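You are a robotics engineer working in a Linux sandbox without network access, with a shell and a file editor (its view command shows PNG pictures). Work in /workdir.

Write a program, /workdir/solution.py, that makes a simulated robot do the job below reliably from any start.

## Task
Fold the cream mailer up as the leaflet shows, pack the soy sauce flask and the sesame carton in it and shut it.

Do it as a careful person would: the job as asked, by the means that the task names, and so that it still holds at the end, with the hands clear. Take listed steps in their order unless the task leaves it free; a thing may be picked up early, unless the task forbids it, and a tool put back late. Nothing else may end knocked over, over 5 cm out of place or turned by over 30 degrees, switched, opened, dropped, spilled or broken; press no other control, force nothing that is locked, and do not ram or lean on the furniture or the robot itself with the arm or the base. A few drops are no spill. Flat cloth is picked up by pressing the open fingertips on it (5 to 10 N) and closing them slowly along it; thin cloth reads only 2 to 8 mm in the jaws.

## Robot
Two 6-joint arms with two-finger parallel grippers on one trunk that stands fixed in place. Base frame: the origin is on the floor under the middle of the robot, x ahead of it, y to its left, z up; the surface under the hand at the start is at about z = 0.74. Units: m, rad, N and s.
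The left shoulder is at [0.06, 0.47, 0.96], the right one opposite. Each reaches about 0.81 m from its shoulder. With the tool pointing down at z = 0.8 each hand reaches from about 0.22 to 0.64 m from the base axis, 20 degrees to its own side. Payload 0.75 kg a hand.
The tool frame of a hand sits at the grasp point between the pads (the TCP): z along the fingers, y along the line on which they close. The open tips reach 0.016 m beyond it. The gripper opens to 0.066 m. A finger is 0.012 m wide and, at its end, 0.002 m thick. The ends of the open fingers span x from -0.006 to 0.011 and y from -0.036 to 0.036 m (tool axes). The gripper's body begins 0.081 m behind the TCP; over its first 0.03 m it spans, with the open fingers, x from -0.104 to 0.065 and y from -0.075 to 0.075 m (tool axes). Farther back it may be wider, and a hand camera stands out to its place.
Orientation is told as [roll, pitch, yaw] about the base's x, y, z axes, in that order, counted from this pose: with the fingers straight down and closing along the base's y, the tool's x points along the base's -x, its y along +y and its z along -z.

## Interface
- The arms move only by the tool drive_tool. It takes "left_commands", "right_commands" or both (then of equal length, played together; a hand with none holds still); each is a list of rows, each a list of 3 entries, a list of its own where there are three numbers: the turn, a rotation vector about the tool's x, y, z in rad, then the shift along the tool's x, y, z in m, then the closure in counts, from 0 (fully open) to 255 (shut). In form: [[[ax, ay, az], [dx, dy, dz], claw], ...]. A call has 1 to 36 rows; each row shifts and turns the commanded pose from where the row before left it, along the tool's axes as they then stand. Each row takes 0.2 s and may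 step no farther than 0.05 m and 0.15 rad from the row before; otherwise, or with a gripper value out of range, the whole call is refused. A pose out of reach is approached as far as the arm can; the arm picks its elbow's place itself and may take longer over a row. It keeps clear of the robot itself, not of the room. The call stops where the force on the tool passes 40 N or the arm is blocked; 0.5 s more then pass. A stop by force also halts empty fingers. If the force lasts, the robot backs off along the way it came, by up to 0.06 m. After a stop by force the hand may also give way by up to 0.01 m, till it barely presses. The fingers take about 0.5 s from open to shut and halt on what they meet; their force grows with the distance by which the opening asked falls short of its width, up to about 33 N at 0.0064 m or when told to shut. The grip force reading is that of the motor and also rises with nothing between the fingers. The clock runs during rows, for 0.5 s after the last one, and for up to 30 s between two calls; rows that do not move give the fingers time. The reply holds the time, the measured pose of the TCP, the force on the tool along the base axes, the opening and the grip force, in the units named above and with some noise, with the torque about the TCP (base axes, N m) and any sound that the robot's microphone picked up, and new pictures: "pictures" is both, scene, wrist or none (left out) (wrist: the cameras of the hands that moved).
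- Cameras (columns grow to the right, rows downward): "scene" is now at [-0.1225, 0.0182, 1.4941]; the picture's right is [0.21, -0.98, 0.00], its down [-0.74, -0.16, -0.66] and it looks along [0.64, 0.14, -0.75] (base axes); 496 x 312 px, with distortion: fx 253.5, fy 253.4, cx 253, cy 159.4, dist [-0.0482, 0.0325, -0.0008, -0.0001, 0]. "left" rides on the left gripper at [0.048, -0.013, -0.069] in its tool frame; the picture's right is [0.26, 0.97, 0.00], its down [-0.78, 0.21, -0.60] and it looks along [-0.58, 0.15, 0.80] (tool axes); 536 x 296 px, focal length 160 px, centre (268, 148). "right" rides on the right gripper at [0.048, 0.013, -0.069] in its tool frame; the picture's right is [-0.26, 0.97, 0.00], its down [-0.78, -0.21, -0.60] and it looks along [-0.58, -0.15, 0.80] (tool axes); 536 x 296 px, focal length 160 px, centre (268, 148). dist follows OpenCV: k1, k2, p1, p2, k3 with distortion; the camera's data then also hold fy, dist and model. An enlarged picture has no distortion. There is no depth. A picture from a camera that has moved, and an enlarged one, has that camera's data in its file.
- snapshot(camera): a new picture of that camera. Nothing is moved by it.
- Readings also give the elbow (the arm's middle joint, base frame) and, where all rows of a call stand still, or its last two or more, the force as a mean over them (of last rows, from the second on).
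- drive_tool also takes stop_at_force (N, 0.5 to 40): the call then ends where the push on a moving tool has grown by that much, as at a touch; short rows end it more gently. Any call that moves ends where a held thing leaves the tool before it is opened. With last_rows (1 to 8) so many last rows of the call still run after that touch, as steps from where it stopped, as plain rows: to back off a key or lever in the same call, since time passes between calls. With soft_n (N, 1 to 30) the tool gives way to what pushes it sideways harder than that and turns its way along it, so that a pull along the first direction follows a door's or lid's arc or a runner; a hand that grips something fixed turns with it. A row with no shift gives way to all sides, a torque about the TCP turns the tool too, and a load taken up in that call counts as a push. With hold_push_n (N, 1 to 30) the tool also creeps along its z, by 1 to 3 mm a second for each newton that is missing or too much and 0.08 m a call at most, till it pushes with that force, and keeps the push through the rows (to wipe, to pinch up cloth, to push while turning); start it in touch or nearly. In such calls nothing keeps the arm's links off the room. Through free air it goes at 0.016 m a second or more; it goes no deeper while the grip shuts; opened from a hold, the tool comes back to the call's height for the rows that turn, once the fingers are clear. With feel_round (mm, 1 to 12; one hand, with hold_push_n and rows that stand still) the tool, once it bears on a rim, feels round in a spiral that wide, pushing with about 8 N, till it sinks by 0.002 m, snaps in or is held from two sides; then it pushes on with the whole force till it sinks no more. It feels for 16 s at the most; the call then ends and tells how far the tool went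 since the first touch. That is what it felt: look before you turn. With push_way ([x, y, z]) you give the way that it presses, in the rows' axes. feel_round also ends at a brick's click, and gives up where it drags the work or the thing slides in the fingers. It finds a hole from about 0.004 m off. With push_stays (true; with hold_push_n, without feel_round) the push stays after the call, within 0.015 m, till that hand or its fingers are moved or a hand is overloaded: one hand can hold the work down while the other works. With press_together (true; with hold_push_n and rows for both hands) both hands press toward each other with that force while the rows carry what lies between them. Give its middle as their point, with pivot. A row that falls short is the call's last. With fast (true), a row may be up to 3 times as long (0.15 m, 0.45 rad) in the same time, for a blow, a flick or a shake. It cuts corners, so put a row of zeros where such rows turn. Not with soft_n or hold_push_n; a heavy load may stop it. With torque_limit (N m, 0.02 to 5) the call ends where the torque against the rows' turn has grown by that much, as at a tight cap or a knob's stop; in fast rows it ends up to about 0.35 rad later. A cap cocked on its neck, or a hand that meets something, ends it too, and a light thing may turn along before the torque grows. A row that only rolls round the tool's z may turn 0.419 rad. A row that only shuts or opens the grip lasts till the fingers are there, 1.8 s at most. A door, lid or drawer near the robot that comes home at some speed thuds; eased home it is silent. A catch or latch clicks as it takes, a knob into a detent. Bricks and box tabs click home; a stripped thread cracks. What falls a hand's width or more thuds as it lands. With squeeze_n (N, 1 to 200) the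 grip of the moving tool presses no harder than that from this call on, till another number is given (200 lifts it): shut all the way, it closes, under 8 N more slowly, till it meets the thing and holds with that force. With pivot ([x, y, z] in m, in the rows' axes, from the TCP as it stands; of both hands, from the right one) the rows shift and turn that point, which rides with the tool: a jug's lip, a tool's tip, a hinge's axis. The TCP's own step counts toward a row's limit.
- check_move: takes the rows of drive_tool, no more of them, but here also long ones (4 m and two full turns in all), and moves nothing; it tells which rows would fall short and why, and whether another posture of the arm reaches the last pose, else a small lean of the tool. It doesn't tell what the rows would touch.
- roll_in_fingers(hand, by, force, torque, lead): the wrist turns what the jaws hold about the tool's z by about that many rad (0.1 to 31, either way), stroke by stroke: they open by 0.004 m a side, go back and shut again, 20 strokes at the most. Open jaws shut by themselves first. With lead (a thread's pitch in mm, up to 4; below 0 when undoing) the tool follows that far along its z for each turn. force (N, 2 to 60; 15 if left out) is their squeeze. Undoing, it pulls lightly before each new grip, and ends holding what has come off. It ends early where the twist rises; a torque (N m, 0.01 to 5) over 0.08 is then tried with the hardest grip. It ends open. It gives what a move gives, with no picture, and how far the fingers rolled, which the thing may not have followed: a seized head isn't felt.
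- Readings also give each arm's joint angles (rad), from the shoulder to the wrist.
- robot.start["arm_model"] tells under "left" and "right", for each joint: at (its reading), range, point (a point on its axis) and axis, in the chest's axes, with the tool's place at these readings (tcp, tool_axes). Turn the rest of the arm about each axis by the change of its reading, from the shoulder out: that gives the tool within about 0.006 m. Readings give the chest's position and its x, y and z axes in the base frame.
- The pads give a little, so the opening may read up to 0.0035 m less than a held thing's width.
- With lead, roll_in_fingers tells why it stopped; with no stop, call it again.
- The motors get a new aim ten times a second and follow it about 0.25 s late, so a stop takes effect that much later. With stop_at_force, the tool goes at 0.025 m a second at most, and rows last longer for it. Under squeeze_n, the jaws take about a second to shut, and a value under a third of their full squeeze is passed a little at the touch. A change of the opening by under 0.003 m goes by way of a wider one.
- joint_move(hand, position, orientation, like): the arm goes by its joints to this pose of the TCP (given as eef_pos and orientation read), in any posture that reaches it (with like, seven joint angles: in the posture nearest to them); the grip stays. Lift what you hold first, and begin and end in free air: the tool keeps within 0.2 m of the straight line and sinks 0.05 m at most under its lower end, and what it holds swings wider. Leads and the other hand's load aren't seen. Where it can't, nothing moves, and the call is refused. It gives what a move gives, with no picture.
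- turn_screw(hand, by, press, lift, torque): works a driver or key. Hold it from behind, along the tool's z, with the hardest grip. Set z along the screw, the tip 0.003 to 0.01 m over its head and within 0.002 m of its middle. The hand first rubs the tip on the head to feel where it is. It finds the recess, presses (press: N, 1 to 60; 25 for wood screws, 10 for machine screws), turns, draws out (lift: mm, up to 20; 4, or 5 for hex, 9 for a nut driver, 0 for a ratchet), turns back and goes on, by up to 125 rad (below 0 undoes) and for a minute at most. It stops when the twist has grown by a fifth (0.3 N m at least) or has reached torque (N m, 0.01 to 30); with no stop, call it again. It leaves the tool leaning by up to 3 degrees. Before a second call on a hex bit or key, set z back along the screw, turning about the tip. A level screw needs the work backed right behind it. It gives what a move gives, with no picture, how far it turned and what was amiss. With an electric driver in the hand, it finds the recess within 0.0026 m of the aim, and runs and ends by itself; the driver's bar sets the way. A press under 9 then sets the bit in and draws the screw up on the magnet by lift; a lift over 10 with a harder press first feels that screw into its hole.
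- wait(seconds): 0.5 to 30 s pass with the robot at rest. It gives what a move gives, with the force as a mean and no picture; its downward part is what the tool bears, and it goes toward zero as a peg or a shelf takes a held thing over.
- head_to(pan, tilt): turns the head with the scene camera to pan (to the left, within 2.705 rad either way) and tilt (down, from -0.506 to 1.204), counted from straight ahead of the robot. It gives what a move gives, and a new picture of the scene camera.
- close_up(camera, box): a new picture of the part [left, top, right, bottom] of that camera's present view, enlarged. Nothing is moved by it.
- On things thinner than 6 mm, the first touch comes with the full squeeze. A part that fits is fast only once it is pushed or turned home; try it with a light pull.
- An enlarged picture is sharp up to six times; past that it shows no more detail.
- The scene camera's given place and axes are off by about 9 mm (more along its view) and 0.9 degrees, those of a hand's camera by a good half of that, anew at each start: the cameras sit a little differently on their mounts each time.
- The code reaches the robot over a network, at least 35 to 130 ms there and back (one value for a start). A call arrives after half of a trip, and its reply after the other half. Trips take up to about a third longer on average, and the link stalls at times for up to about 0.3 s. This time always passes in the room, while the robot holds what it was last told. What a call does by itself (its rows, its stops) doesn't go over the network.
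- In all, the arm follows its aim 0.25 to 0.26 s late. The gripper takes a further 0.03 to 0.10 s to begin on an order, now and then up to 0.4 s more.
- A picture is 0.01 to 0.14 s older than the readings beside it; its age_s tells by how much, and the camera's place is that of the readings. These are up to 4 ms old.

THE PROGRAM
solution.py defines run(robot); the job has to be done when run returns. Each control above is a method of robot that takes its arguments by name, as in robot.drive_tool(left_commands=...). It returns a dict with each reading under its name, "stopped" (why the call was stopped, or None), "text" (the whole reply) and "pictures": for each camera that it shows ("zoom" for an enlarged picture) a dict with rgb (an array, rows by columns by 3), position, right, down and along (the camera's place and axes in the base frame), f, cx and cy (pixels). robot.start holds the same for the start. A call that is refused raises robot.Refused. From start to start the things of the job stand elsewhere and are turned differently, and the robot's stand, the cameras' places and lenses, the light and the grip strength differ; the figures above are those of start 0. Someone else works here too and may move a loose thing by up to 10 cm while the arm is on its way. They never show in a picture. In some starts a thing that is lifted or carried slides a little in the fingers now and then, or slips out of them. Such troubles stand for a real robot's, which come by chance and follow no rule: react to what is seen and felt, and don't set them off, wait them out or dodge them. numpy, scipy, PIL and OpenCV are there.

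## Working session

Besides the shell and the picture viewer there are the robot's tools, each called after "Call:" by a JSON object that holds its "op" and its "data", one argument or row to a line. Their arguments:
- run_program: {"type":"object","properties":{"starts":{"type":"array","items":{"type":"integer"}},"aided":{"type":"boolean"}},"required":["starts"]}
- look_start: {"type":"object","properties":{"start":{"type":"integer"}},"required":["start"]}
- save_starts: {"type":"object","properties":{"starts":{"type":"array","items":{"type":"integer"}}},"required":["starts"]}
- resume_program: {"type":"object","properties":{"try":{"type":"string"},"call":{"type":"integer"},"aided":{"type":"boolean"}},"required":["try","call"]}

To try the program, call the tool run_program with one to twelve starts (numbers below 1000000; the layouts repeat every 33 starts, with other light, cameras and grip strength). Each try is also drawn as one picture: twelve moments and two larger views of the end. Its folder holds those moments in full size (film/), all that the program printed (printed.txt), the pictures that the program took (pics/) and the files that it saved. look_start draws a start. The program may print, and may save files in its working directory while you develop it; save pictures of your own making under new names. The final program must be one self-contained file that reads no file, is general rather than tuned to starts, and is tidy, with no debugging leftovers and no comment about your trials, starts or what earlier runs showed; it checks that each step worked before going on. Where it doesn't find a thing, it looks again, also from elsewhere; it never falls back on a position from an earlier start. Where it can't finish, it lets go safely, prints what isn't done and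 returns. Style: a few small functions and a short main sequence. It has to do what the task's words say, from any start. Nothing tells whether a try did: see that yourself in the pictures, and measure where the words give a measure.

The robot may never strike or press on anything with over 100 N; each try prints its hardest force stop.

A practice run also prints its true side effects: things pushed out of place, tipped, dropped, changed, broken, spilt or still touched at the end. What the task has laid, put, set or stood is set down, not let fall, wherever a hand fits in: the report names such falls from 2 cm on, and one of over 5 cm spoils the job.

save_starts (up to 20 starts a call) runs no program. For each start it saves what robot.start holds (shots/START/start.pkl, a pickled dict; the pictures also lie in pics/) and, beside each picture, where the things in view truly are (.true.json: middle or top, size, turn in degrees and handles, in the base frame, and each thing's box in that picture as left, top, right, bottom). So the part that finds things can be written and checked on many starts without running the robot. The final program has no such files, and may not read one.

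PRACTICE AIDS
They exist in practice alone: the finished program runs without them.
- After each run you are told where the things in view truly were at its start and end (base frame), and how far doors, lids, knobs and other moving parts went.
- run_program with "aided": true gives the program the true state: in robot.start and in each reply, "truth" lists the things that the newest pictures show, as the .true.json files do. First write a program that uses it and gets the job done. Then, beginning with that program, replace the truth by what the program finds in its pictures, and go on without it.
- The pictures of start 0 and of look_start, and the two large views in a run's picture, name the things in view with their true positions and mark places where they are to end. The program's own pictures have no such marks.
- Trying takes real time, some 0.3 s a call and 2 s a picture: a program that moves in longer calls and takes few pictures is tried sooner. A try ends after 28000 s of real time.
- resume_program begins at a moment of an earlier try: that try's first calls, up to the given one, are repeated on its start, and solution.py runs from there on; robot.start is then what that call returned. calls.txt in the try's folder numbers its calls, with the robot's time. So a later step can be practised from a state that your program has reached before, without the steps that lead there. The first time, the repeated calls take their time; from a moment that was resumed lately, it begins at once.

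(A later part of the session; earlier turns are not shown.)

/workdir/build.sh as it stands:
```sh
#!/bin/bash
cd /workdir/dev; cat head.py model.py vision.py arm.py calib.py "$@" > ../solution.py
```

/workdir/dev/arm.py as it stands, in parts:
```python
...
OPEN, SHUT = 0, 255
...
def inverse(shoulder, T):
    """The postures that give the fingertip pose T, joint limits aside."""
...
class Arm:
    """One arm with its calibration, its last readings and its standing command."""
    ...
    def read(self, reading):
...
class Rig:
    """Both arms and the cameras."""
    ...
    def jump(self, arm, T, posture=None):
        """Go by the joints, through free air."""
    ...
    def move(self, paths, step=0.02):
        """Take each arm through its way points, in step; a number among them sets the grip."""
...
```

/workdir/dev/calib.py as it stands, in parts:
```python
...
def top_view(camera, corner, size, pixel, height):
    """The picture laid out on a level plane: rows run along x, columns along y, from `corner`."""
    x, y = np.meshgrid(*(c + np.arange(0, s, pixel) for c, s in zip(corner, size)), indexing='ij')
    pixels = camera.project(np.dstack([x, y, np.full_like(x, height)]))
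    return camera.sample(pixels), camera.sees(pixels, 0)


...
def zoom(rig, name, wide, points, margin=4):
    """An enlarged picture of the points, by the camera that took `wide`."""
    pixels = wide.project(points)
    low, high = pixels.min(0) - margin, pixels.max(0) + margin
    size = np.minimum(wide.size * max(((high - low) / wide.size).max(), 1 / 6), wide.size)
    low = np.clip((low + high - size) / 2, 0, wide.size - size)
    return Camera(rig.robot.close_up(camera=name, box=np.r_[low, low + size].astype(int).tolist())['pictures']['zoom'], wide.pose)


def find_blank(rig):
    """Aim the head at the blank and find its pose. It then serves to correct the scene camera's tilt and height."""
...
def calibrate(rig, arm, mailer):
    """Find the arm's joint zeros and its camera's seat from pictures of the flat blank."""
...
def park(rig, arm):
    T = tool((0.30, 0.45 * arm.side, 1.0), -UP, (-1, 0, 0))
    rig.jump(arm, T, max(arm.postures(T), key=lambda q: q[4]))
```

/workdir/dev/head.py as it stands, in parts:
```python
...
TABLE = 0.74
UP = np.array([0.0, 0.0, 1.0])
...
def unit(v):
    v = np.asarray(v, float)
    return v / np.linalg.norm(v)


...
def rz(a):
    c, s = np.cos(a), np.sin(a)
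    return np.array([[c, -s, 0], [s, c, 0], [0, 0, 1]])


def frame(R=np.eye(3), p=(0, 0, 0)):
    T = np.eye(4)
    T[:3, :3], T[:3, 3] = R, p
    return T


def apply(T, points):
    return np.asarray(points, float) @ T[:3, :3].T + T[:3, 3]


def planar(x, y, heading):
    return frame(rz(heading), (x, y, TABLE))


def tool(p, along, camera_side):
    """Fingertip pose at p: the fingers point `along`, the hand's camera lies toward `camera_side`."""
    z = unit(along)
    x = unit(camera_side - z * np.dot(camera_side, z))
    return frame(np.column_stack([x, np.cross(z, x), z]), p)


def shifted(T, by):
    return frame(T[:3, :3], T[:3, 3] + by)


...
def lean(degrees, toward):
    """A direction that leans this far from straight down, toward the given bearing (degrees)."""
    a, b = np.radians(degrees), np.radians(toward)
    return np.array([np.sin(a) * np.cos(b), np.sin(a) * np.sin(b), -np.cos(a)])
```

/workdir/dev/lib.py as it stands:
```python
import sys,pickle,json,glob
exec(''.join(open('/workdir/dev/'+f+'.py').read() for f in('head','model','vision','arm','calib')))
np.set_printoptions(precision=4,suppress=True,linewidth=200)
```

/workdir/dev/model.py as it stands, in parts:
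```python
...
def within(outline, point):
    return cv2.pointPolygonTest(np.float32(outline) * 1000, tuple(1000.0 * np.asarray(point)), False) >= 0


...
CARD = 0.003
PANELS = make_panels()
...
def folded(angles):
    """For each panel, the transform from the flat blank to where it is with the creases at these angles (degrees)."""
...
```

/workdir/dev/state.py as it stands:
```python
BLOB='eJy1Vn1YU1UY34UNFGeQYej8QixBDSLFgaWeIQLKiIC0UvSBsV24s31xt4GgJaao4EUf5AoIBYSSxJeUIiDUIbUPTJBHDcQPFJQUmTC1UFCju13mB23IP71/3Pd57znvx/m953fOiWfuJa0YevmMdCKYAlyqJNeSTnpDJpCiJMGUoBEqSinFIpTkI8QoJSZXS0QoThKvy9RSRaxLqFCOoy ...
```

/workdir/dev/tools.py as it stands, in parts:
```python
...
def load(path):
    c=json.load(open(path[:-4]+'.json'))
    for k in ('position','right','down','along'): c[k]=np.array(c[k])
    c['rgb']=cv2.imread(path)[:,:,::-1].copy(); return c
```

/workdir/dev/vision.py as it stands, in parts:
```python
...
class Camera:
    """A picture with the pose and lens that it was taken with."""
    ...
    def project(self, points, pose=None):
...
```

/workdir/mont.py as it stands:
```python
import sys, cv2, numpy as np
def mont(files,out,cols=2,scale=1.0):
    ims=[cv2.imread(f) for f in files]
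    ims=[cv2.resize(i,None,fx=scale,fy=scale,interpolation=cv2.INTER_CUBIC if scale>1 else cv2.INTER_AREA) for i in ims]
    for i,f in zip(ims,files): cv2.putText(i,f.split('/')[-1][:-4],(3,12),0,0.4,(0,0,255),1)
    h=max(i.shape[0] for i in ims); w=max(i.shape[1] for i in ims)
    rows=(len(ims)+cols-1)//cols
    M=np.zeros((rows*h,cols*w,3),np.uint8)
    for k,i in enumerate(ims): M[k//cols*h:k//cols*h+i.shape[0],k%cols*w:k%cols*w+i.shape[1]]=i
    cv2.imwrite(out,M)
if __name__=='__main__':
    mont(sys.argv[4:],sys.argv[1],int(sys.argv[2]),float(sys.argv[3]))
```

View /workdir/start0/pics/000_scene.png

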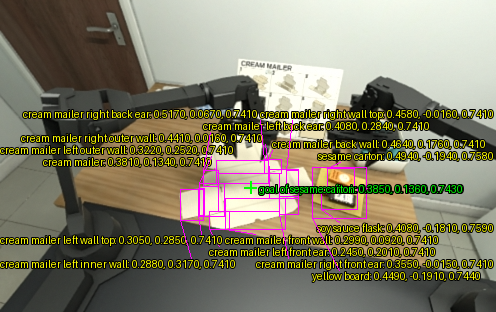

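```bash
cd /workdir; ls runs; ls runs/011*; ls runs/011*/pics | head -30; ls pics; cat shots/1/pics/000_scene.true.json | head -c 5000
```

```text
002_start0
003_start0
004_start1
005_start1
005_start8
006_start1
007_start1
008_start1
009_start1
010_start1
011_start1
calls.txt
film
film.png
pics
printed.txt
solution.py
052_zoom.json
052_zoom.png
055_zoom.json
055_zoom.png
057_zoom.json
057_zoom.png
059_zoom.json
059_zoom.png
062_zoom.json
062_zoom.png
066_zoom.json
066_zoom.png
068_zoom.json
068_zoom.png
071_zoom.json
071_zoom.png
076_zoom.json
076_zoom.png
078_zoom.json
078_zoom.png
080_zoom.json
080_zoom.png
082_zoom.json
082_zoom.png
085_zoom.json
085_zoom.png
087_zoom.json
087_zoom.png
089_zoom.json
089_zoom.png
{"time_s": 0.0, "things": [{"name": "cream mailer", "centre": [0.362, 0.128, 0.741], "size": [0.196, 0.118, 0.003], "yaw": -91.0, "tilt": 0, "foot_top_z": [0.74, 0.743], "box": [181, 185, 229, 215]}, {"name": "soy sauce flask", "centre": [0.405, -0.341, 0.759], "size": [0.05, 0.119, 0.022], "yaw": 124.0, "tilt": 0, "foot_top_z": [0.748, 0.77], "box": [293, 164, 318, 183]}, {"name": "cream mailer inside", "top": [0.366, 0.128, 0.743], "size": [0.152, 0.091], "yaw": -91.0}, {"name": "sesame carton", "centre": [0.357, -0.268, 0.758], "size": [0.052, 0.085, 0.02], "yaw": 117.0, "tilt": 0, "foot_top_z": [0.748, 0.768], "box": [284, 175, 306, 195]}, {"name": "cream mailer front wall", "centre": [0.269, 0.129, 0.741], "moves": "turns", "axis": [0.01, 1.0, 0.0], "pivot": [0.303, 0.129, 0.741], "now": 0.0, "shut_open": [90.0, 0.0], "box": [181, 208, 230, 231]}, {"name": "cream mailer right outer wall", "centre": [0.36, -0.004, 0.741], "moves": "turns", "axis": [-1.0, 0.01, 0.0], "pivot": [0.361, 0.03, 0.741], "now": -0.0, "shut_open": [90.0, 0.0], "box": [227, 183, 246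, 208]}, {"name": "cream mailer back wall", "centre": [0.454, 0.127, 0.741], "moves": "turns", "axis": [-0.01, -1.0, 0.0], "pivot": [0.421, 0.128, 0.741], "now": -0.0, "shut_open": [90.0, 0.0], "box": [185, 174, 227, 191]}, {"name": "cream mailer right front ear", "centre": [0.269, 0.008, 0.741], "handles": [[0.273, -0.013, 0.741]], "moves": "turns", "axis": [-1.0, 0.01, 0.0], "pivot": [0.268, 0.034, 0.741], "now": -0.0, "shut_open": [90.0, 0.0], "box": [228, 207, 243, 223]}, {"name": "cream mailer right wall top", "centre": [0.36, -0.041, 0.741], "moves": "turns", "axis": [-1.0, 0.01, 0.0], "pivot": [0.36, -0.037, 0.741], "now": 0.0, "shut_open": [90.0, 0.0], "box": [242, 183, 246, 205]}, {"name": "cream mailer right back ear", "centre": [0.452, 0.006, 0.741], "handles": [[0.448, -0.015, 0.741]], "moves": "turns", "axis": [-1.0, 0.01, 0.0], "pivot": [0.454, 0.032, 0.741], "now": 0.0, "shut_open": [90.0, 0.0], "box": [226, 173, 238, 185]}, {"name": "cream mailer left outer wall", "centre": [0.363, 0.26, 0.741], "moves": "turns", "axis": [1.0, -0.01, 0.0], "pivot": [0.363, 0.226, 0.741], "now": -0.0, "shut_open": [90.0, 0.0], "box": [165, 191, 184, 218]}, {"name": "cream mailer left front ear", "centre": [0.272, 0.25, 0.741], "handles": [[0.276, 0.271, 0.741]], "moves": "turns", "axis": [1.0, -0.01, 0.0], "pivot": [0.269, 0.224, 0.741], "now": -0.0, "shut_open": [90.0, 0.0], "box": [168, 215, 183, 231]}, {"name": "yellow board", "centre": [0.384, -0.304, 0.744], "size": [0.17, 0.17, 0.008], "yaw": 121.0, "tilt": 0, "foot_top_z": [0.74, 0.748], "box": [274, 161, 325, 204]}, {"name": "cream mailer left back ear", "centre": [0.454, 0.249, 0.741], "handles": [[0.45, 0.269, 0.741]], "moves": "turns", "axis": [1.0, -0.01, 0.0], "pivot": [0.456, 0.222, 0.741], "now": 0.0, "shut_open":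 [90.0, 0.0], "box": [172, 180, 185, 192]}, {"name": "cream mailer right inner wall", "centre": [0.36, -0.077, 0.741], "handles": [[0.36, -0.102, 0.741]], "moves": "turns", "axis": [-1.0, 0.01, 0.0], "pivot": [0.36, -0.044, 0.741], "now": 0.0, "shut_open": [90.0, 0.0], "box": [243, 182, 261, 205]}, {"name": "cream mailer left wall top", "centre": [0.363, 0.297, 0.741], "moves": "turns", "axis": [1.0, -0.01, 0.0], "pivot": [0.363, 0.293, 0.741], "now": 0.0, "shut_open": [90.0, 0.0], "box": [164, 194, 169, 217]}]}
```

```bash
cd /workdir; ls runs/002_start0/pics runs/003_start0/pics runs/004_start1/pics | head -80; ls -la /tmp/*.png 2>/dev/null | head -40
```

```text
runs/002_start0/pics:
000_left.json
000_left.png
000_right.json
000_right.png
000_scene.json
000_scene.png
003_scene.json
003_scene.png
004_zoom.json
004_zoom.png
005_zoom.json
005_zoom.png
006_zoom.json
006_zoom.png
007_zoom.json
007_zoom.png
008_zoom.json
008_zoom.png
009_zoom.json
009_zoom.png
010_zoom.json
010_zoom.png

runs/003_start0/pics:
000_left.json
000_left.png
000_right.json
000_right.png
000_scene.json
000_scene.png
004_zoom.json
004_zoom.png
005_zoom.json
005_zoom.png
006_left.json
006_left.png
007_zoom.json
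007_zoom.png
008_left.json
008_left.png
010_zoom.json
010_zoom.png
011_zoom.json
011_zoom.png
012_left.json
012_left.png
014_zoom.json
014_zoom.png
015_left.json
015_left.png
017_zoom.json
017_zoom.png
018_zoom.json
018_zoom.png
019_left.json
019_left.png
021_zoom.json
021_zoom.png
022_left.json
022_left.png

runs/004_start1/pics:
000_left.json
000_left.png
000_right.json
000_right.png
000_scene.json
000_scene.png
003_zoom.json
003_zoom.png
004_zoom.json
004_zoom.png
005_zoom.json
005_zoom.png
006_zoom.json
006_zoom.png
007_zoom.json
007_zoom.png
008_zoom.json
-rw-r--r-- 1 agent agent  831009 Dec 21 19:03 /tmp/a.png
-rw-r--r-- 1 agent agent 1234905 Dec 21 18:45 /tmp/b.png
```

View /workdir/runs/011_start1/film.png

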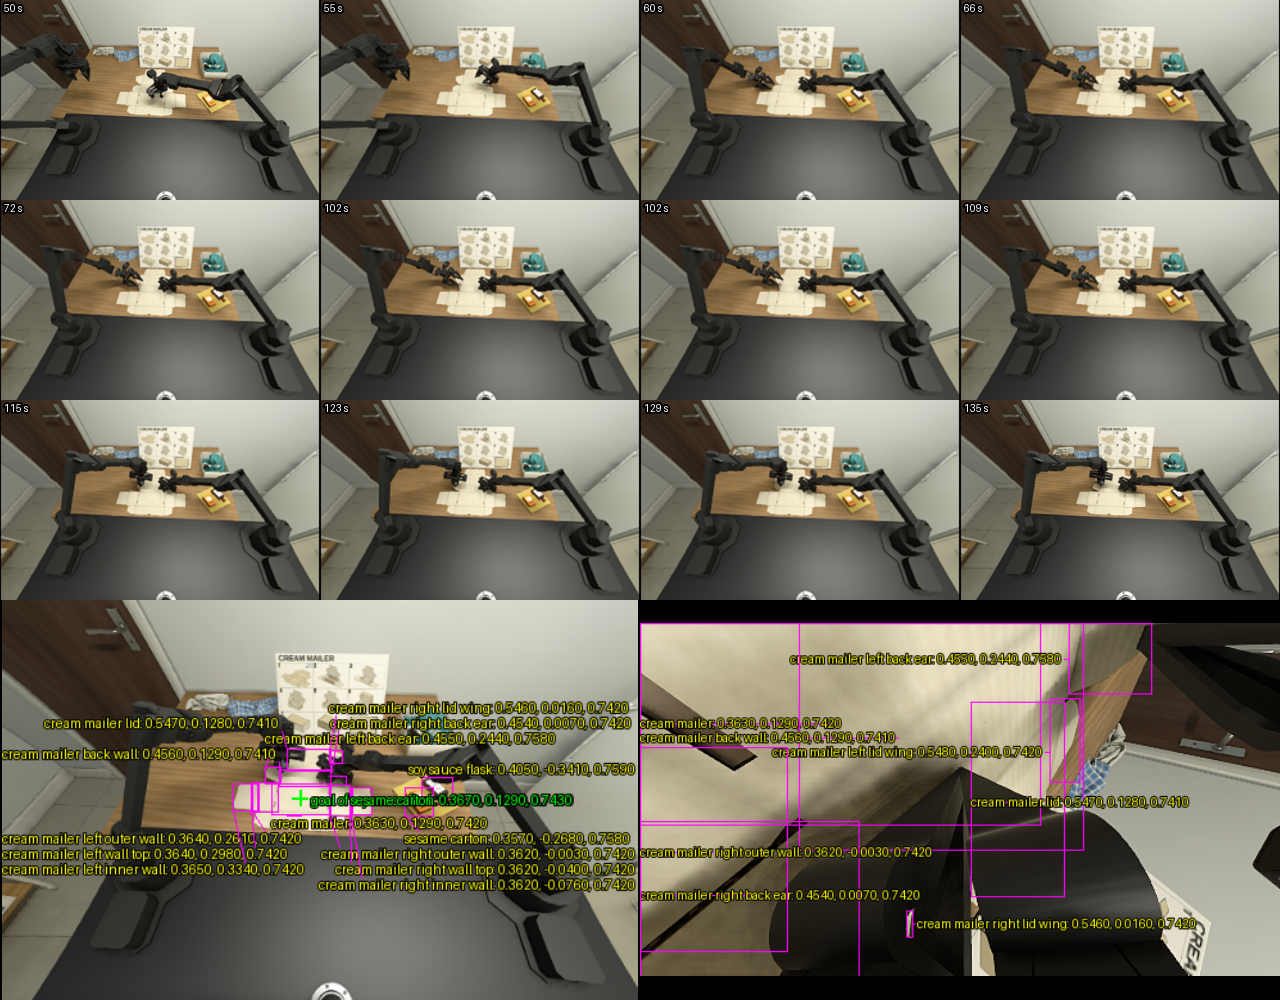

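```bash
cd /workdir; python3 mont.py /tmp/a.png 2 1.3 runs/002_start0/pics/00[4-9]_zoom.png
```

```text
(no output)
```

View /tmp/a.png

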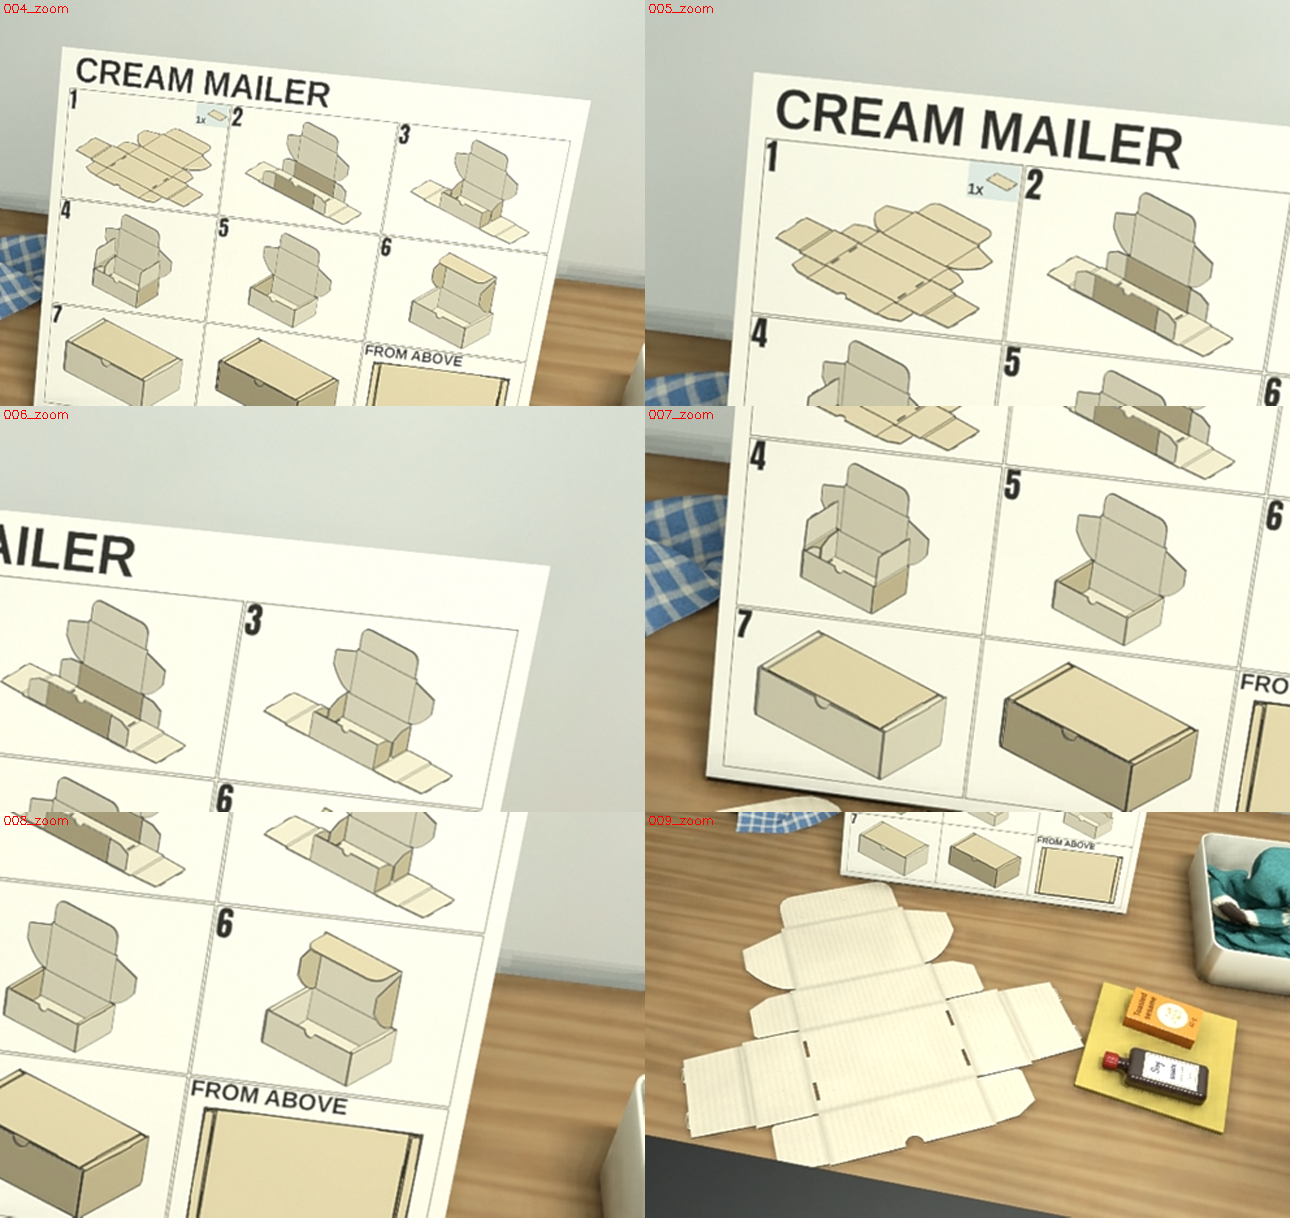

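```bash
cd /workdir; cat > /tmp/t.py <<'E'
exec(open('/workdir/dev/lib.py').read())
ims=[]
for s in range(20):
    st=pickle.load(open(f'shots/{s}/start.pkl','rb'))
    cam=Camera(st['pictures']['scene'])
    v,seen=top_view(cam,np.array([0.1,-0.6]),(0.9,1.3),0.004,TABLE)
    v=np.uint8(v)[::-1,::-1].copy()
    th={t['name']:t for t in json.load(open(f'shots/{s}/pics/000_scene.true.json'))['things']}
    m=th['cream mailer']; b=th.get('yellow board')
    print(s,m['centre'][:2],m['yaw']+90,b and (b['centre'][:2],b['yaw']%90),[ (n,t['centre'],t.get('yaw')) for n,t in th.items() if not n.startswith(('cream','yellow','soy','sesame'))])
    for x in (0.2,0.4,0.6,0.8):
        for y in (-0.4,-0.2,0,0.2,0.4,0.6):
            cv2.circle(v,(int((0.7-y)/0.004),int((1.0-x)/0.004)),1,(255,0,0),-1)
    cv2.putText(v,str(s),(3,15),0,0.5,(255,0,0),1)
    ims.append(v)
M=np.vstack([np.hstack(ims[i*4:i*4+4]) for i in range(5)])
cv2.imwrite('/tmp/a.png',M[...,::-1])
E
python3 /tmp/t.py
```

```text
0 [0.381, 0.134] 27.0 ([0.449, -0.191], 80.0) []
1 [0.362, 0.128] -1.0 ([0.384, -0.304], 31.0) []
2 [0.372, 0.175] 28.0 ([0.394, -0.242], 6.0) []
3 [0.301, 0.162] -11.0 None []
4 [0.374, 0.215] 18.0 ([0.427, -0.233], 18.0) []
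5 [0.373, 0.225] 15.0 ([0.419, -0.14], 51.0) []
6 [0.353, 0.266] 25.0 ([0.338, -0.17], 64.0) []
7 [0.321, 0.211] -17.0 None []
8 [0.331, 0.117] 5.0 ([0.422, -0.321], 67.0) []
9 [0.471, 0.287] 26.0 ([0.577, -0.224], 5.0) []
10 [0.368, 0.177] 10.0 None []
11 [0.345, 0.142] 21.0 ([0.332, -0.264], 88.0) []
12 [0.297, 0.103] 15.0 ([0.38, -0.269], 1.0) []
13 [0.347, 0.24] -25.0 ([0.402, -0.236], 77.0) []
14 [0.274, 0.127] -20.0 None []
15 [0.319, 0.122] 28.0 None []
16 [0.359, 0.13] 19.0 None []
17 [0.361, 0.155] 27.0 ([0.352, -0.305], 79.0) []
18 [0.337, 0.267] -12.0 ([0.39, -0.093], 72.0) []
19 [0.28, 0.176] -13.0 ([0.366, -0.214], 26.0) []
```

View /tmp/a.png

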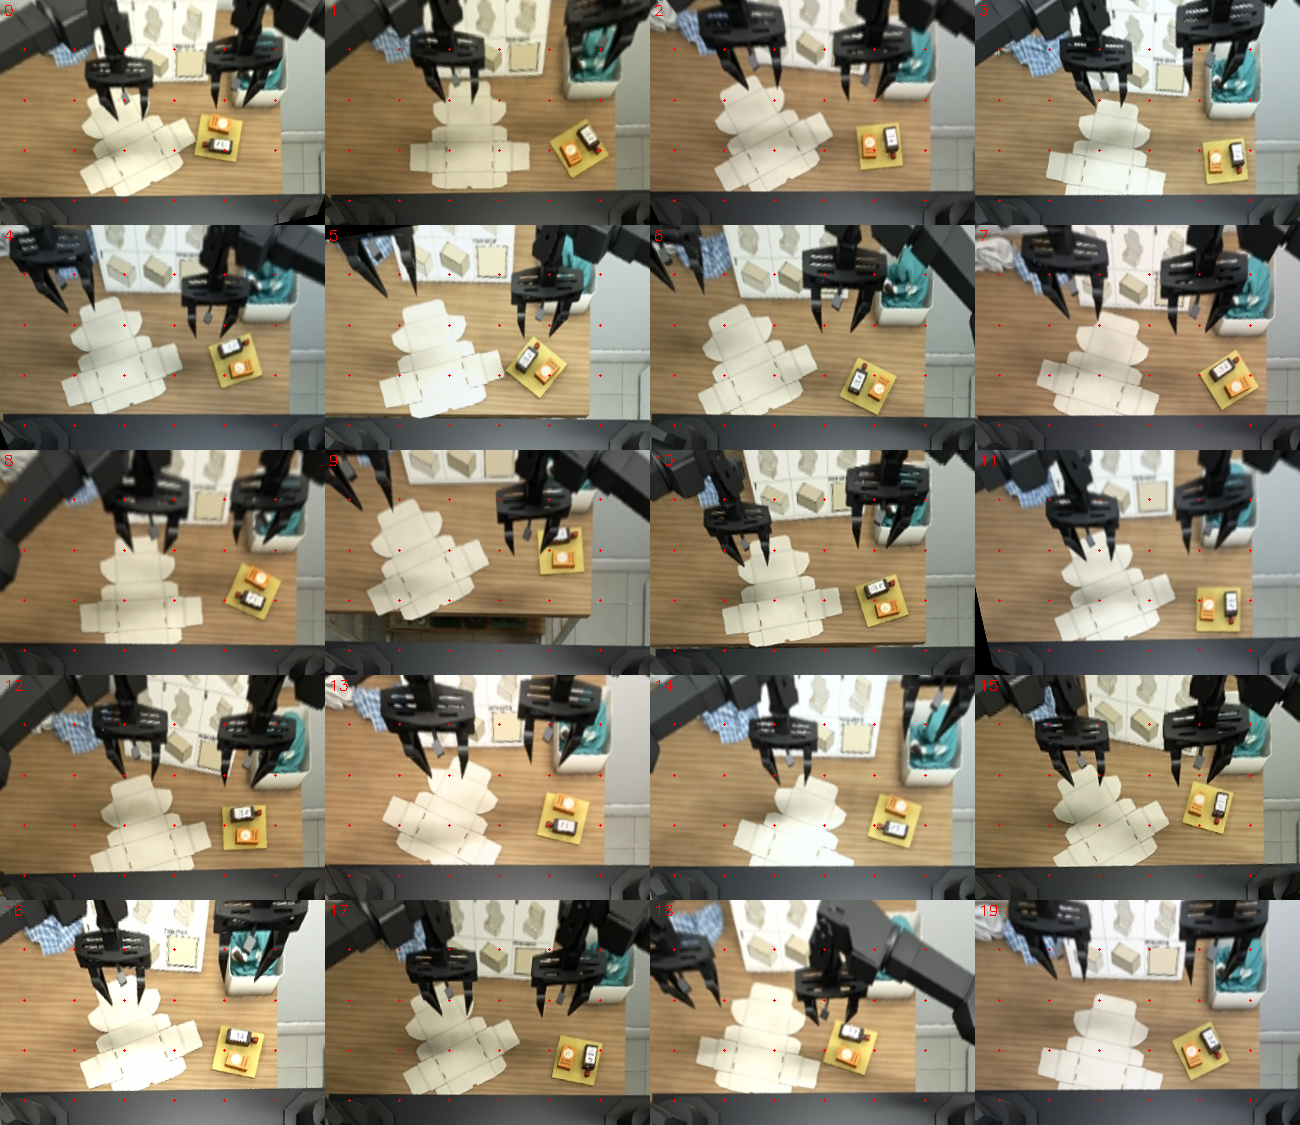

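```bash
cd /workdir
cat > dev/geo.py <<'E'
exec(open('/workdir/dev/lib.py').read())
from scipy.spatial import ConvexHull
import itertools
def box(x,y,z): return np.array(list(itertools.product(x,y,z)),float)
def pieces(width, side=1):
    P={}
    for n,s in (('f+',1),('f-',-1)):
        w=width/2
        P[n]=np.array([(x,s*(w+d),0) for x in(-0.006,0.006) for d in(0,0.002)]+[(x,s*(w+d),-0.09) for x in(-0.026,0.026) for d in(0,0.036)])
    P['rail']=box((-0.028,0.028),(-0.075,0.075),(-0.097,-0.125))
    P['motor']=box((-0.03,0.03),(-0.035,0.035),(-0.125,-0.24))
    P['d405']=box((-0.104,-0.028),(-0.024,0.024),(-0.10,-0.15))
    P['cam']=box((0.028,0.065),(-0.013*side-0.016,-0.013*side+0.016),(-0.083,-0.115))
    return P
_c={}
def hulls(width,side):
    k=(round(width,3),side)
    if k not in _c: _c[k]={n:(p,np.unique(ConvexHull(p).equations.round(6),axis=0)) for n,p in pieces(*k).items()}
    return _c[k]
GRID={}
for n,(_,_,_,o) in PANELS.items():
    o=np.array(o); lo,hi=o.min(0),o.max(0)
    g=[(x,y) for x in np.arange(lo[0],hi[0],0.005) for y in np.arange(lo[1],hi[1],0.005) if within(o,(x,y))]
    for a,b in zip(o,np.roll(o,-1,0)):
        g+=[a+t*(b-a) for t in np.linspace(0,1,2+int(np.linalg.norm(b-a)/0.003))]
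    GRID[n]=np.c_[np.array(g),np.full(len(g),CARD/2)]
def clear(T,width,angles,side=1,limit=0.008):
    "T in mailer frame -> {(piece,panel): mm} under limit"
    F=folded(angles); inv=np.linalg.inv(T); out={}
    for pn,(p,eq) in hulls(width,side).items():
        z=apply(T,p)[:,2].min()
        if z<limit: out[pn+'/table']=round(z*1000)
        for n,g in GRID.items():
            q=apply(inv@F[n],g); d=(q@eq[:,:3].T+eq[:,3]).max(1).min()-CARD/2
            if d<limit: out[pn+'/'+n]=round(d*1000)
    return out
def render(angles,hands,eye=(-0.5,0.45,0.5),at=(0,0.03,0.06),f=700,size=(420,340),label=''):
    z=unit(np.array(at)-eye); x=unit(np.cross(z,UP)); y=np.cross(z,x); R=np.c_[x,y,z]
    W,H=size; img=np.full((H,W,3),(110,140,170),np.uint8); zb=np.full((H,W),9.0)
    uu,vv=np.meshgrid((np.arange(W)-W/2)/f,(np.arange(H)-H/2)/f)
    def poly(P,col,edge=True):
        d=(P-eye)@R; uv=np.round(d[:,:2]/d[:,2:]*f+(W/2,H/2)).astype(np.int32)
        n=sum(np.cross(d[i]-d[0],d[i+1]-d[0]) for i in range(1,len(d)-1)); n=unit(n)
        m=np.zeros((H,W),np.uint8); cv2.fillPoly(m,[uv],1)
        if edge: cv2.polylines(m,[uv],True,2)
        dep=(n@d[0])/(n[0]*uu+n[1]*vv+n[2]+1e-9); dep=np.clip(dep,d[:,2].min(),d[:,2].max())
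        ok=(m>0)&(dep<zb); zb[ok]=dep[ok]
        img[ok]=np.array(col)*(0.55+0.45*abs(n@unit((0.3,0.6,0.7)))); img[ok&(m==2)]=40
    F=folded(angles)
    for n,p in PANELS.items(): poly(apply(F[n],[(*q,CARD/2) for q in p[3]]),(215,240,250))
    for T,w,side in hands:
        for pn,p in pieces(w,side).items():
            h=ConvexHull(p)
            for s in h.simplices: poly(apply(T,p[s]),(200,120,90) if side>0 else (90,120,220),False)
    cv2.putText(img,label,(3,14),0,0.45,(0,0,0),1)
    return img
def sheet(ims,cols=3,out='/tmp/a.png'):
    ims=list(ims)+[ims[0]*0]*(-len(ims)%cols)
    cv2.imwrite(out,np.vstack([np.hstack(ims[i:i+cols]) for i in range(0,len(ims),cols)]))
def overlay(img,cam,T,w,side,col=(0,255,0)):
    for pn,p in pieces(w,side).items():
        uv=cam.project(apply(T,p)); cv2.polylines(img,[cv2.convexHull(np.int32(np.round(uv)))],True,col,1)
E
cat > dev/dbg.py <<'E'


import pickle, time
np.set_printoptions(precision=4, suppress=True, linewidth=200)
LOG = []
def short(n):
    return n[13:].replace('left ', 'L').replace('right ', 'R').replace(' wall', '').replace('wall ', '').replace('front ear', 'fe').replace('back ear', 'be').replace('lid wing', 'wing')
def truth_of(rep):
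    s = ''
    for t in rep.get('truth', []):
        if 'now' in t and abs(t['now']) > 0.9: s += ' %s=%.0f' % (short(t['name']), t['now'])
        if t['name'] == 'cream mailer': s += ' @%s %s %s' % (t['centre'], t['yaw'] + 90, t['tilt'])
    return s
def show(rig, mailer, label='', r=0.2, top=0.2):
    pts = apply(mailer, [(x, y, z) for x in (-0.1, 0.1) for y in (-r, r) for z in (0, top)])
    wide = rig.scene
    pixels = wide.project(pts)
    low, high = pixels.min(0), pixels.max(0)
    size = np.minimum(wide.size * max(((high - low) / wide.size).max(), 1 / 6), wide.size)
    low = np.clip((low + high - size) / 2, 0, wide.size - size)
    rep = rig.robot.close_up(camera='scene', box=np.r_[low, low + size].astype(int).tolist())
    inv = np.linalg.inv(mailer)
    print(len(LOG), label, '|', truth_of(rep), '| L', (1000 * (inv @ rig.left.pose)[:3, 3]).round().astype(int), 'R', (1000 * (inv @ rig.right.pose)[:3, 3]).round().astype(int), *sounds(rig))
    LOG.append(dict(label=label, cam=Camera(rep['pictures']['zoom'], wide.pose).__dict__, M=mailer, truth=rep.get('truth'),
                    hands=[(a.pose, a.width, a.side) for a in rig.arms]))
    pickle.dump(LOG, open('log.pkl', 'wb'))
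    return rep
def sounds(rig):
    return [l for l in rig.reply['text'].split('\n') if l.strip() and not l.startswith(('t:', 'left_', 'right_', 'chest', 'head', 'left joints', 'right joints'))]
def setup(robot):
    rig = Rig(robot)
    for arm in rig.arms: park(rig, arm)
    mailer = find_blank(rig)
    for arm in rig.arms:
        calibrate(rig, arm, mailer); park(rig, arm)
    return rig, mailer
def dump(rig, mailer, name='state.pkl', **more):
    print('STATE', name, 't', rig.reply['t'])
    pickle.dump(dict(arms=[a.__dict__ for a in rig.arms], scene=rig.scene.__dict__, mailer=mailer, **more), open(name, 'wb'))
def restore(robot, blob):
    import base64, zlib
    d = pickle.loads(zlib.decompress(base64.b64decode(blob)))
    rig = Rig.__new__(Rig); rig.robot = robot; rig.reply = robot.start
    rig.left, rig.right = Arm.__new__(Arm), Arm.__new__(Arm); rig.arms = (rig.left, rig.right)
    for a, s in zip(rig.arms, d['arms']): a.__dict__.update(s)
    rig.scene = Camera.__new__(Camera); rig.scene.__dict__.update(d['scene'])
    return rig, d['mailer'], d
E
cat > v.py <<'E'
"view log pictures of the last (or given) run: v.py [run] [o] idx..."
import sys,os
exec(open('/workdir/dev/geo.py').read())
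a=sys.argv[1:]
run=a.pop(0) if a and a[0].startswith('runs') else max(glob.glob('/workdir/runs/*'),key=os.path.getmtime)
ov=bool(a and a[0]=='o' and a.pop(0))
LOG=pickle.load(open(run+'/log.pkl','rb'))
ims=[]
for i in (map(int,a) if a else range(len(LOG))):
    e=LOG[i]; cam=Camera.__new__(Camera); cam.__dict__.update(e['cam']); img=cam.rgb[...,::-1].copy()
    if ov:
        for h in e['hands']: overlay(img,cam,*h)
    cv2.putText(img,f"{i} {e['label']}",(3,14),0,0.5,(0,0,255),1); ims.append(img)
sheet(ims,3 if len(ims)>4 else 2)
E
cat > /tmp/t.py <<'E'
exec(open('/workdir/dev/geo.py').read())
# back wall, closed fingers from the left: best orientation for each wall angle
for th in (0,15,30,45,60,75,90,110,130,150,170):
    b=np.radians(th); r=0.052
    p=np.array([0.059+r*np.cos(b)+0.004*np.sin(b),0.08,0.0015+r*np.sin(b)-0.003*np.cos(b)]); p[2]=max(p[2],0.001)
    res=[]
    for t in range(20,86,10):
        for be in range(-150,-49,20):
            for roll in range(0,360,45):
                T=tool(p,lean(t,be),UP)@frame(rz(np.radians(roll)))
                c=clear(T,0,{'back':th},limit=0.01)
                if any(v<3 for k,v in c.items() if 'table' in k and not k.startswith('f')) or any(v<-1 for k,v in c.items() if 'table' in k): continue
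                body=min([v for k,v in c.items() if not k.startswith('f') ]+[10])
                fing=min([v for k,v in c.items() if k.startswith('f') and ('wing' in k or 'lid' in k)]+[10])
                res.append((min(body,fing),t,be,roll))
    res.sort(reverse=True); print(th,res[:8])
E
time python3 /tmp/t.py
```

```text
0 [(10, 20, -50, 225), (10, 20, -50, 45), (10, 20, -90, 180), (10, 20, -90, 0), (8, 20, -70, 180), (8, 20, -70, 0), (8, 20, -130, 315), (8, 20, -130, 135)]
15 [(10, 40, -50, 225), (10, 40, -50, 45), (9, 50, -50, 225), (9, 30, -50, 225), (9, 30, -50, 45), (8, 50, -70, 180), (8, 20, -50, 225), (8, 20, -50, 45)]
30 [(9, 50, -50, 225), (9, 50, -50, 45), (8, 40, -50, 225), (8, 40, -50, 45), (7, 30, -50, 225), (7, 30, -50, 45), (6, 50, -50, 315), (6, 50, -50, 135)]
45 [(8, 60, -50, 225), (7, 50, -50, 225), (7, 50, -50, 45), (6, 60, -70, 225), (6, 60, -70, 45), (5, 60, -50, 135), (5, 50, -50, 315), (5, 50, -50, 135)]
60 [(6, 60, -50, 225), (6, 60, -50, 45), (5, 70, -70, 225), (4, 70, -50, 225), (4, 70, -50, 135), (4, 50, -50, 225), (4, 50, -50, 45), (3, 70, -50, 270)]
75 [(5, 70, -150, 270), (5, 70, -150, 90), (4, 70, -50, 225), (4, 70, -150, 180), (4, 70, -150, 135), (3, 70, -50, 270), (3, 70, -50, 180), (3, 70, -50, 90)]
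90 [(8, 70, -130, 135), (8, 70, -150, 270), (8, 70, -150, 90), (6, 70, -150, 135), (6, 60, -150, 270), (6, 60, -150, 90), (5, 70, -130, 225), (5, 70, -150, 180)]
110 [(10, 70, -130, 135), (9, 70, -150, 270), (9, 70, -150, 90), (9, 60, -130, 315), (9, 60, -130, 135), (8, 70, -110, 135), (8, 70, -150, 135), (8, 60, -150, 315)]
130 [(10, 60, -130, 315), (10, 60, -130, 135), (10, 50, -130, 315), (10, 50, -130, 135), (10, 40, -130, 315), (10, 40, -130, 135), (9, 50, -150, 315), (9, 50, -150, 135)]
150 [(10, 60, -130, 135), (10, 50, -130, 315), (10, 50, -130, 135), (10, 40, -130, 315), (10, 40, -130, 135), (10, 30, -130, 315), (10, 30, -130, 135), (10, 20, -130, 315)]
170 [(10, 50, -110, 180), (10, 50, -130, 135), (10, 50, -150, 135), (10, 40, -90, 180), (10, 40, -90, 0), (10, 40, -130, 315), (10, 40, -130, 135), (10, 30, -90, 180)]
real	0m29.604s
user	0m29.309s
sys	0m0.301s
```

```bash
cd /workdir; cat > dev/e7.py <<'E'
def jaws(T, width, lower=-1):
    "pose and grip with the given finger's pad staying where it is in the pinch T"
    return T @ frame(p=(0, -lower * (width - CARD) / 2, 0)), round(255 * (1 - width / 0.066))
def run(robot):
    rig, M, d = restore(robot, BLOB)
    L, R = rig.left, rig.right
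    hold = lambda z: M @ tool((0.092, -0.05, z), lean(45, 70), np.array([-1.0, 0, 0]))
    lift = lambda y, z, t=55: M @ tool((0.09, y, z), lean(t, -90), np.array([-1.0, 0, 0])) @ frame(p=(0, -0.034, 0))
    rig.jump(R, hold(0.10)); rig.jump(L, lift(0.16, 0.10))
    rig.move({R: [SHUT, hold(0.015), hold(-0.02)], L: [lift(0.16, 0.015), lift(0.16, 0.001)]})
    def arc(a, r, t=55): 
        b = np.radians(a); return lift(0.095 + r * np.cos(b), 0.0015 + r * np.sin(b), t)
    rig.move({L: [lift(0.146, 0.001), arc(5, 0.050), arc(10, 0.049), arc(20, 0.049), arc(30, 0.049), arc(35, 0.049), arc(25, 0.07), arc(4, 0.07)]})
    show(rig, M, 'lifted')
    phi = np.radians(30)
    G = tool((0.098, 0.122, CARD / 2), (-np.sin(phi), -np.cos(phi), 0), np.array([-1.0, 0, 0]))
    print(G)
    P = lambda th, e: M @ folded({'back': th, 'left back ear': e})['left back ear'] @ G
    A = jaws(P(0, 42), 0.066, 1)[0]
    rig.move({L: [shifted(A, M[:3, :3] @ (0.015, 0.04, -0.014)), shifted(A, M[:3, :3] @ (0.005, 0.015, -0.014)), A]})
    show(rig, M, 'under')
    rig.move({L: [jaws(P(0, 42), w, 1) for w in (0.055, 0.045, 0.035, 0.025, 0.015, 0.008)] + [(P(0, 42), SHUT), SHUT]})
    show(rig, M, 'pinched'); print(L.width)
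    rig.move({R: [hold(0.02), shifted(hold(0.12), (-0.05, -0.2, 0))]})
    sched = lambda th: np.interp(th, (0, 30, 90, 130, 165), (42, 35, 5, -12, -40))
    last = 0
    for top in (30, 60, 90, 120, 145, 165):
        rig.move({L: [P(th, sched(th)) for th in range(last + 5, top + 1, 5)]}); last = top
        show(rig, M, 'to %d' % top)
    rig.move({L: [P(th, sched(th)) for th in range(160, 79, -5)]})
    show(rig, M, 'back to 80')
    rig.move({L: [OPEN, OPEN, L.aim @ frame(p=(0, 0, -0.06))]})
    show(rig, M, 'released')
    dump(rig, M)
E
cat > /tmp/t.py <<'E'
exec(open('/workdir/dev/geo.py').read())
phi = np.radians(30)
G = tool((0.098, 0.122, CARD / 2), (-np.sin(phi), -np.cos(phi), 0), np.array([-1.0, 0, 0]))
print(G)
ims=[]
M=planar(0.362,0.128,0)
for th in (0,30,60,90,120,145,165):
    e=np.interp(th, (0, 30, 90, 130, 165), (42, 35, 5, -12, -40)); a={'back': th, 'left back ear': e}
    T=folded(a)['left back ear']@G
    print(th,{k:v for k,v in clear(T,0.003,a).items() if 'back ear' not in k},[np.degrees(q).round() for q in inverse(np.array([0.06,0.47,0.96]),M@T)])
    ims.append(render(a,[(T,0.003,1)],label=str(th)))
sheet(ims)
E
python3 /tmp/t.py; ./build.sh dbg.py state.py e7.py
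```

```text
[[-0.866  -0.     -0.5     0.098 ]
 [ 0.5     0.     -0.866   0.122 ]
 [ 0.     -1.      0.      0.0015]
 [ 0.      0.      0.      1.    ]]
0 {} [array([-10.,  57.,  73., -46.,  86.,  23.]), array([ -10.,   57.,   73.,  134.,  -86., -157.])]
30 {} [array([-10.,  40., 100., -56.,  61.,  58.]), array([ -10.,   40.,  100.,  124.,  -61., -122.])]
60 {} [array([ -7.,  36., 114., -76.,  56., 109.]), array([ -7.,  36., 114., 104., -56., -71.])]
90 {} [array([ -6.,  37., 120., -87.,  58., 153.]), array([ -6.,  37., 120.,  93., -58., -27.])]
120 {} [array([  -6.,   36.,  127.,  -96.,   57., -166.]), array([ -6.,  36., 127.,  84., -57.,  14.])]
145 {} [array([ -10.,   32.,  131., -102.,   49., -134.]), array([-10.,  32., 131.,  78., -49.,  46.])]
165 {} [array([ -18.,   27.,  138., -122.,   38., -101.]), array([-18.,  27., 138.,  58., -38.,  79.])]
```

View /tmp/a.png

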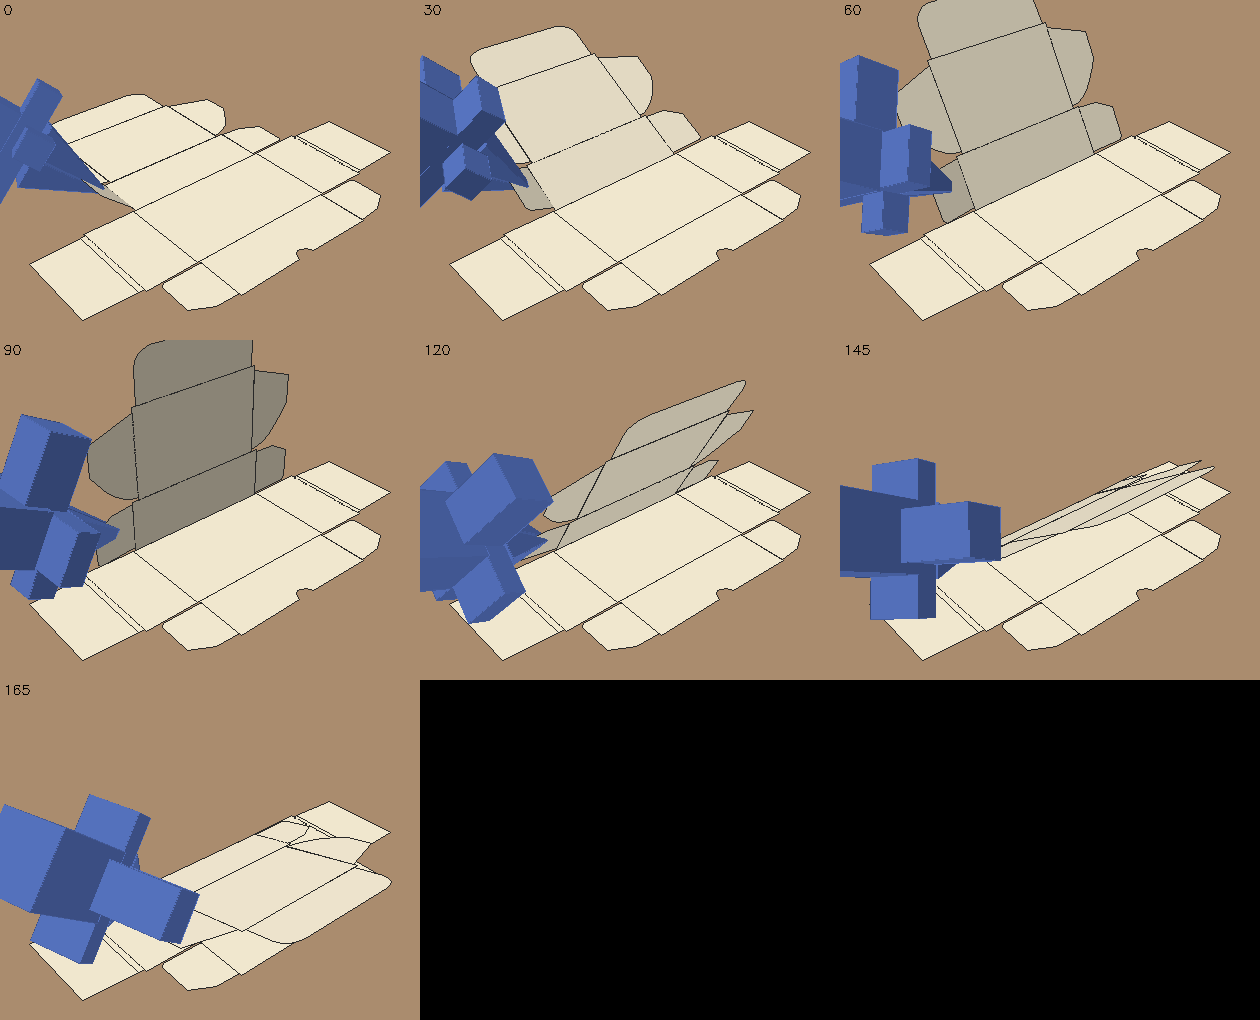

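```bash
cd /workdir; sed -i 's/rig.jump(L, lift(0.16, 0.10))/rig.jump(L, lift(0.16, 0.12), min(L.postures(lift(0.16, 0.12)), key=lambda q: q[4]))/' dev/e7.py; ./build.sh dbg.py state.py e7.py
```

```text
(no output)
```

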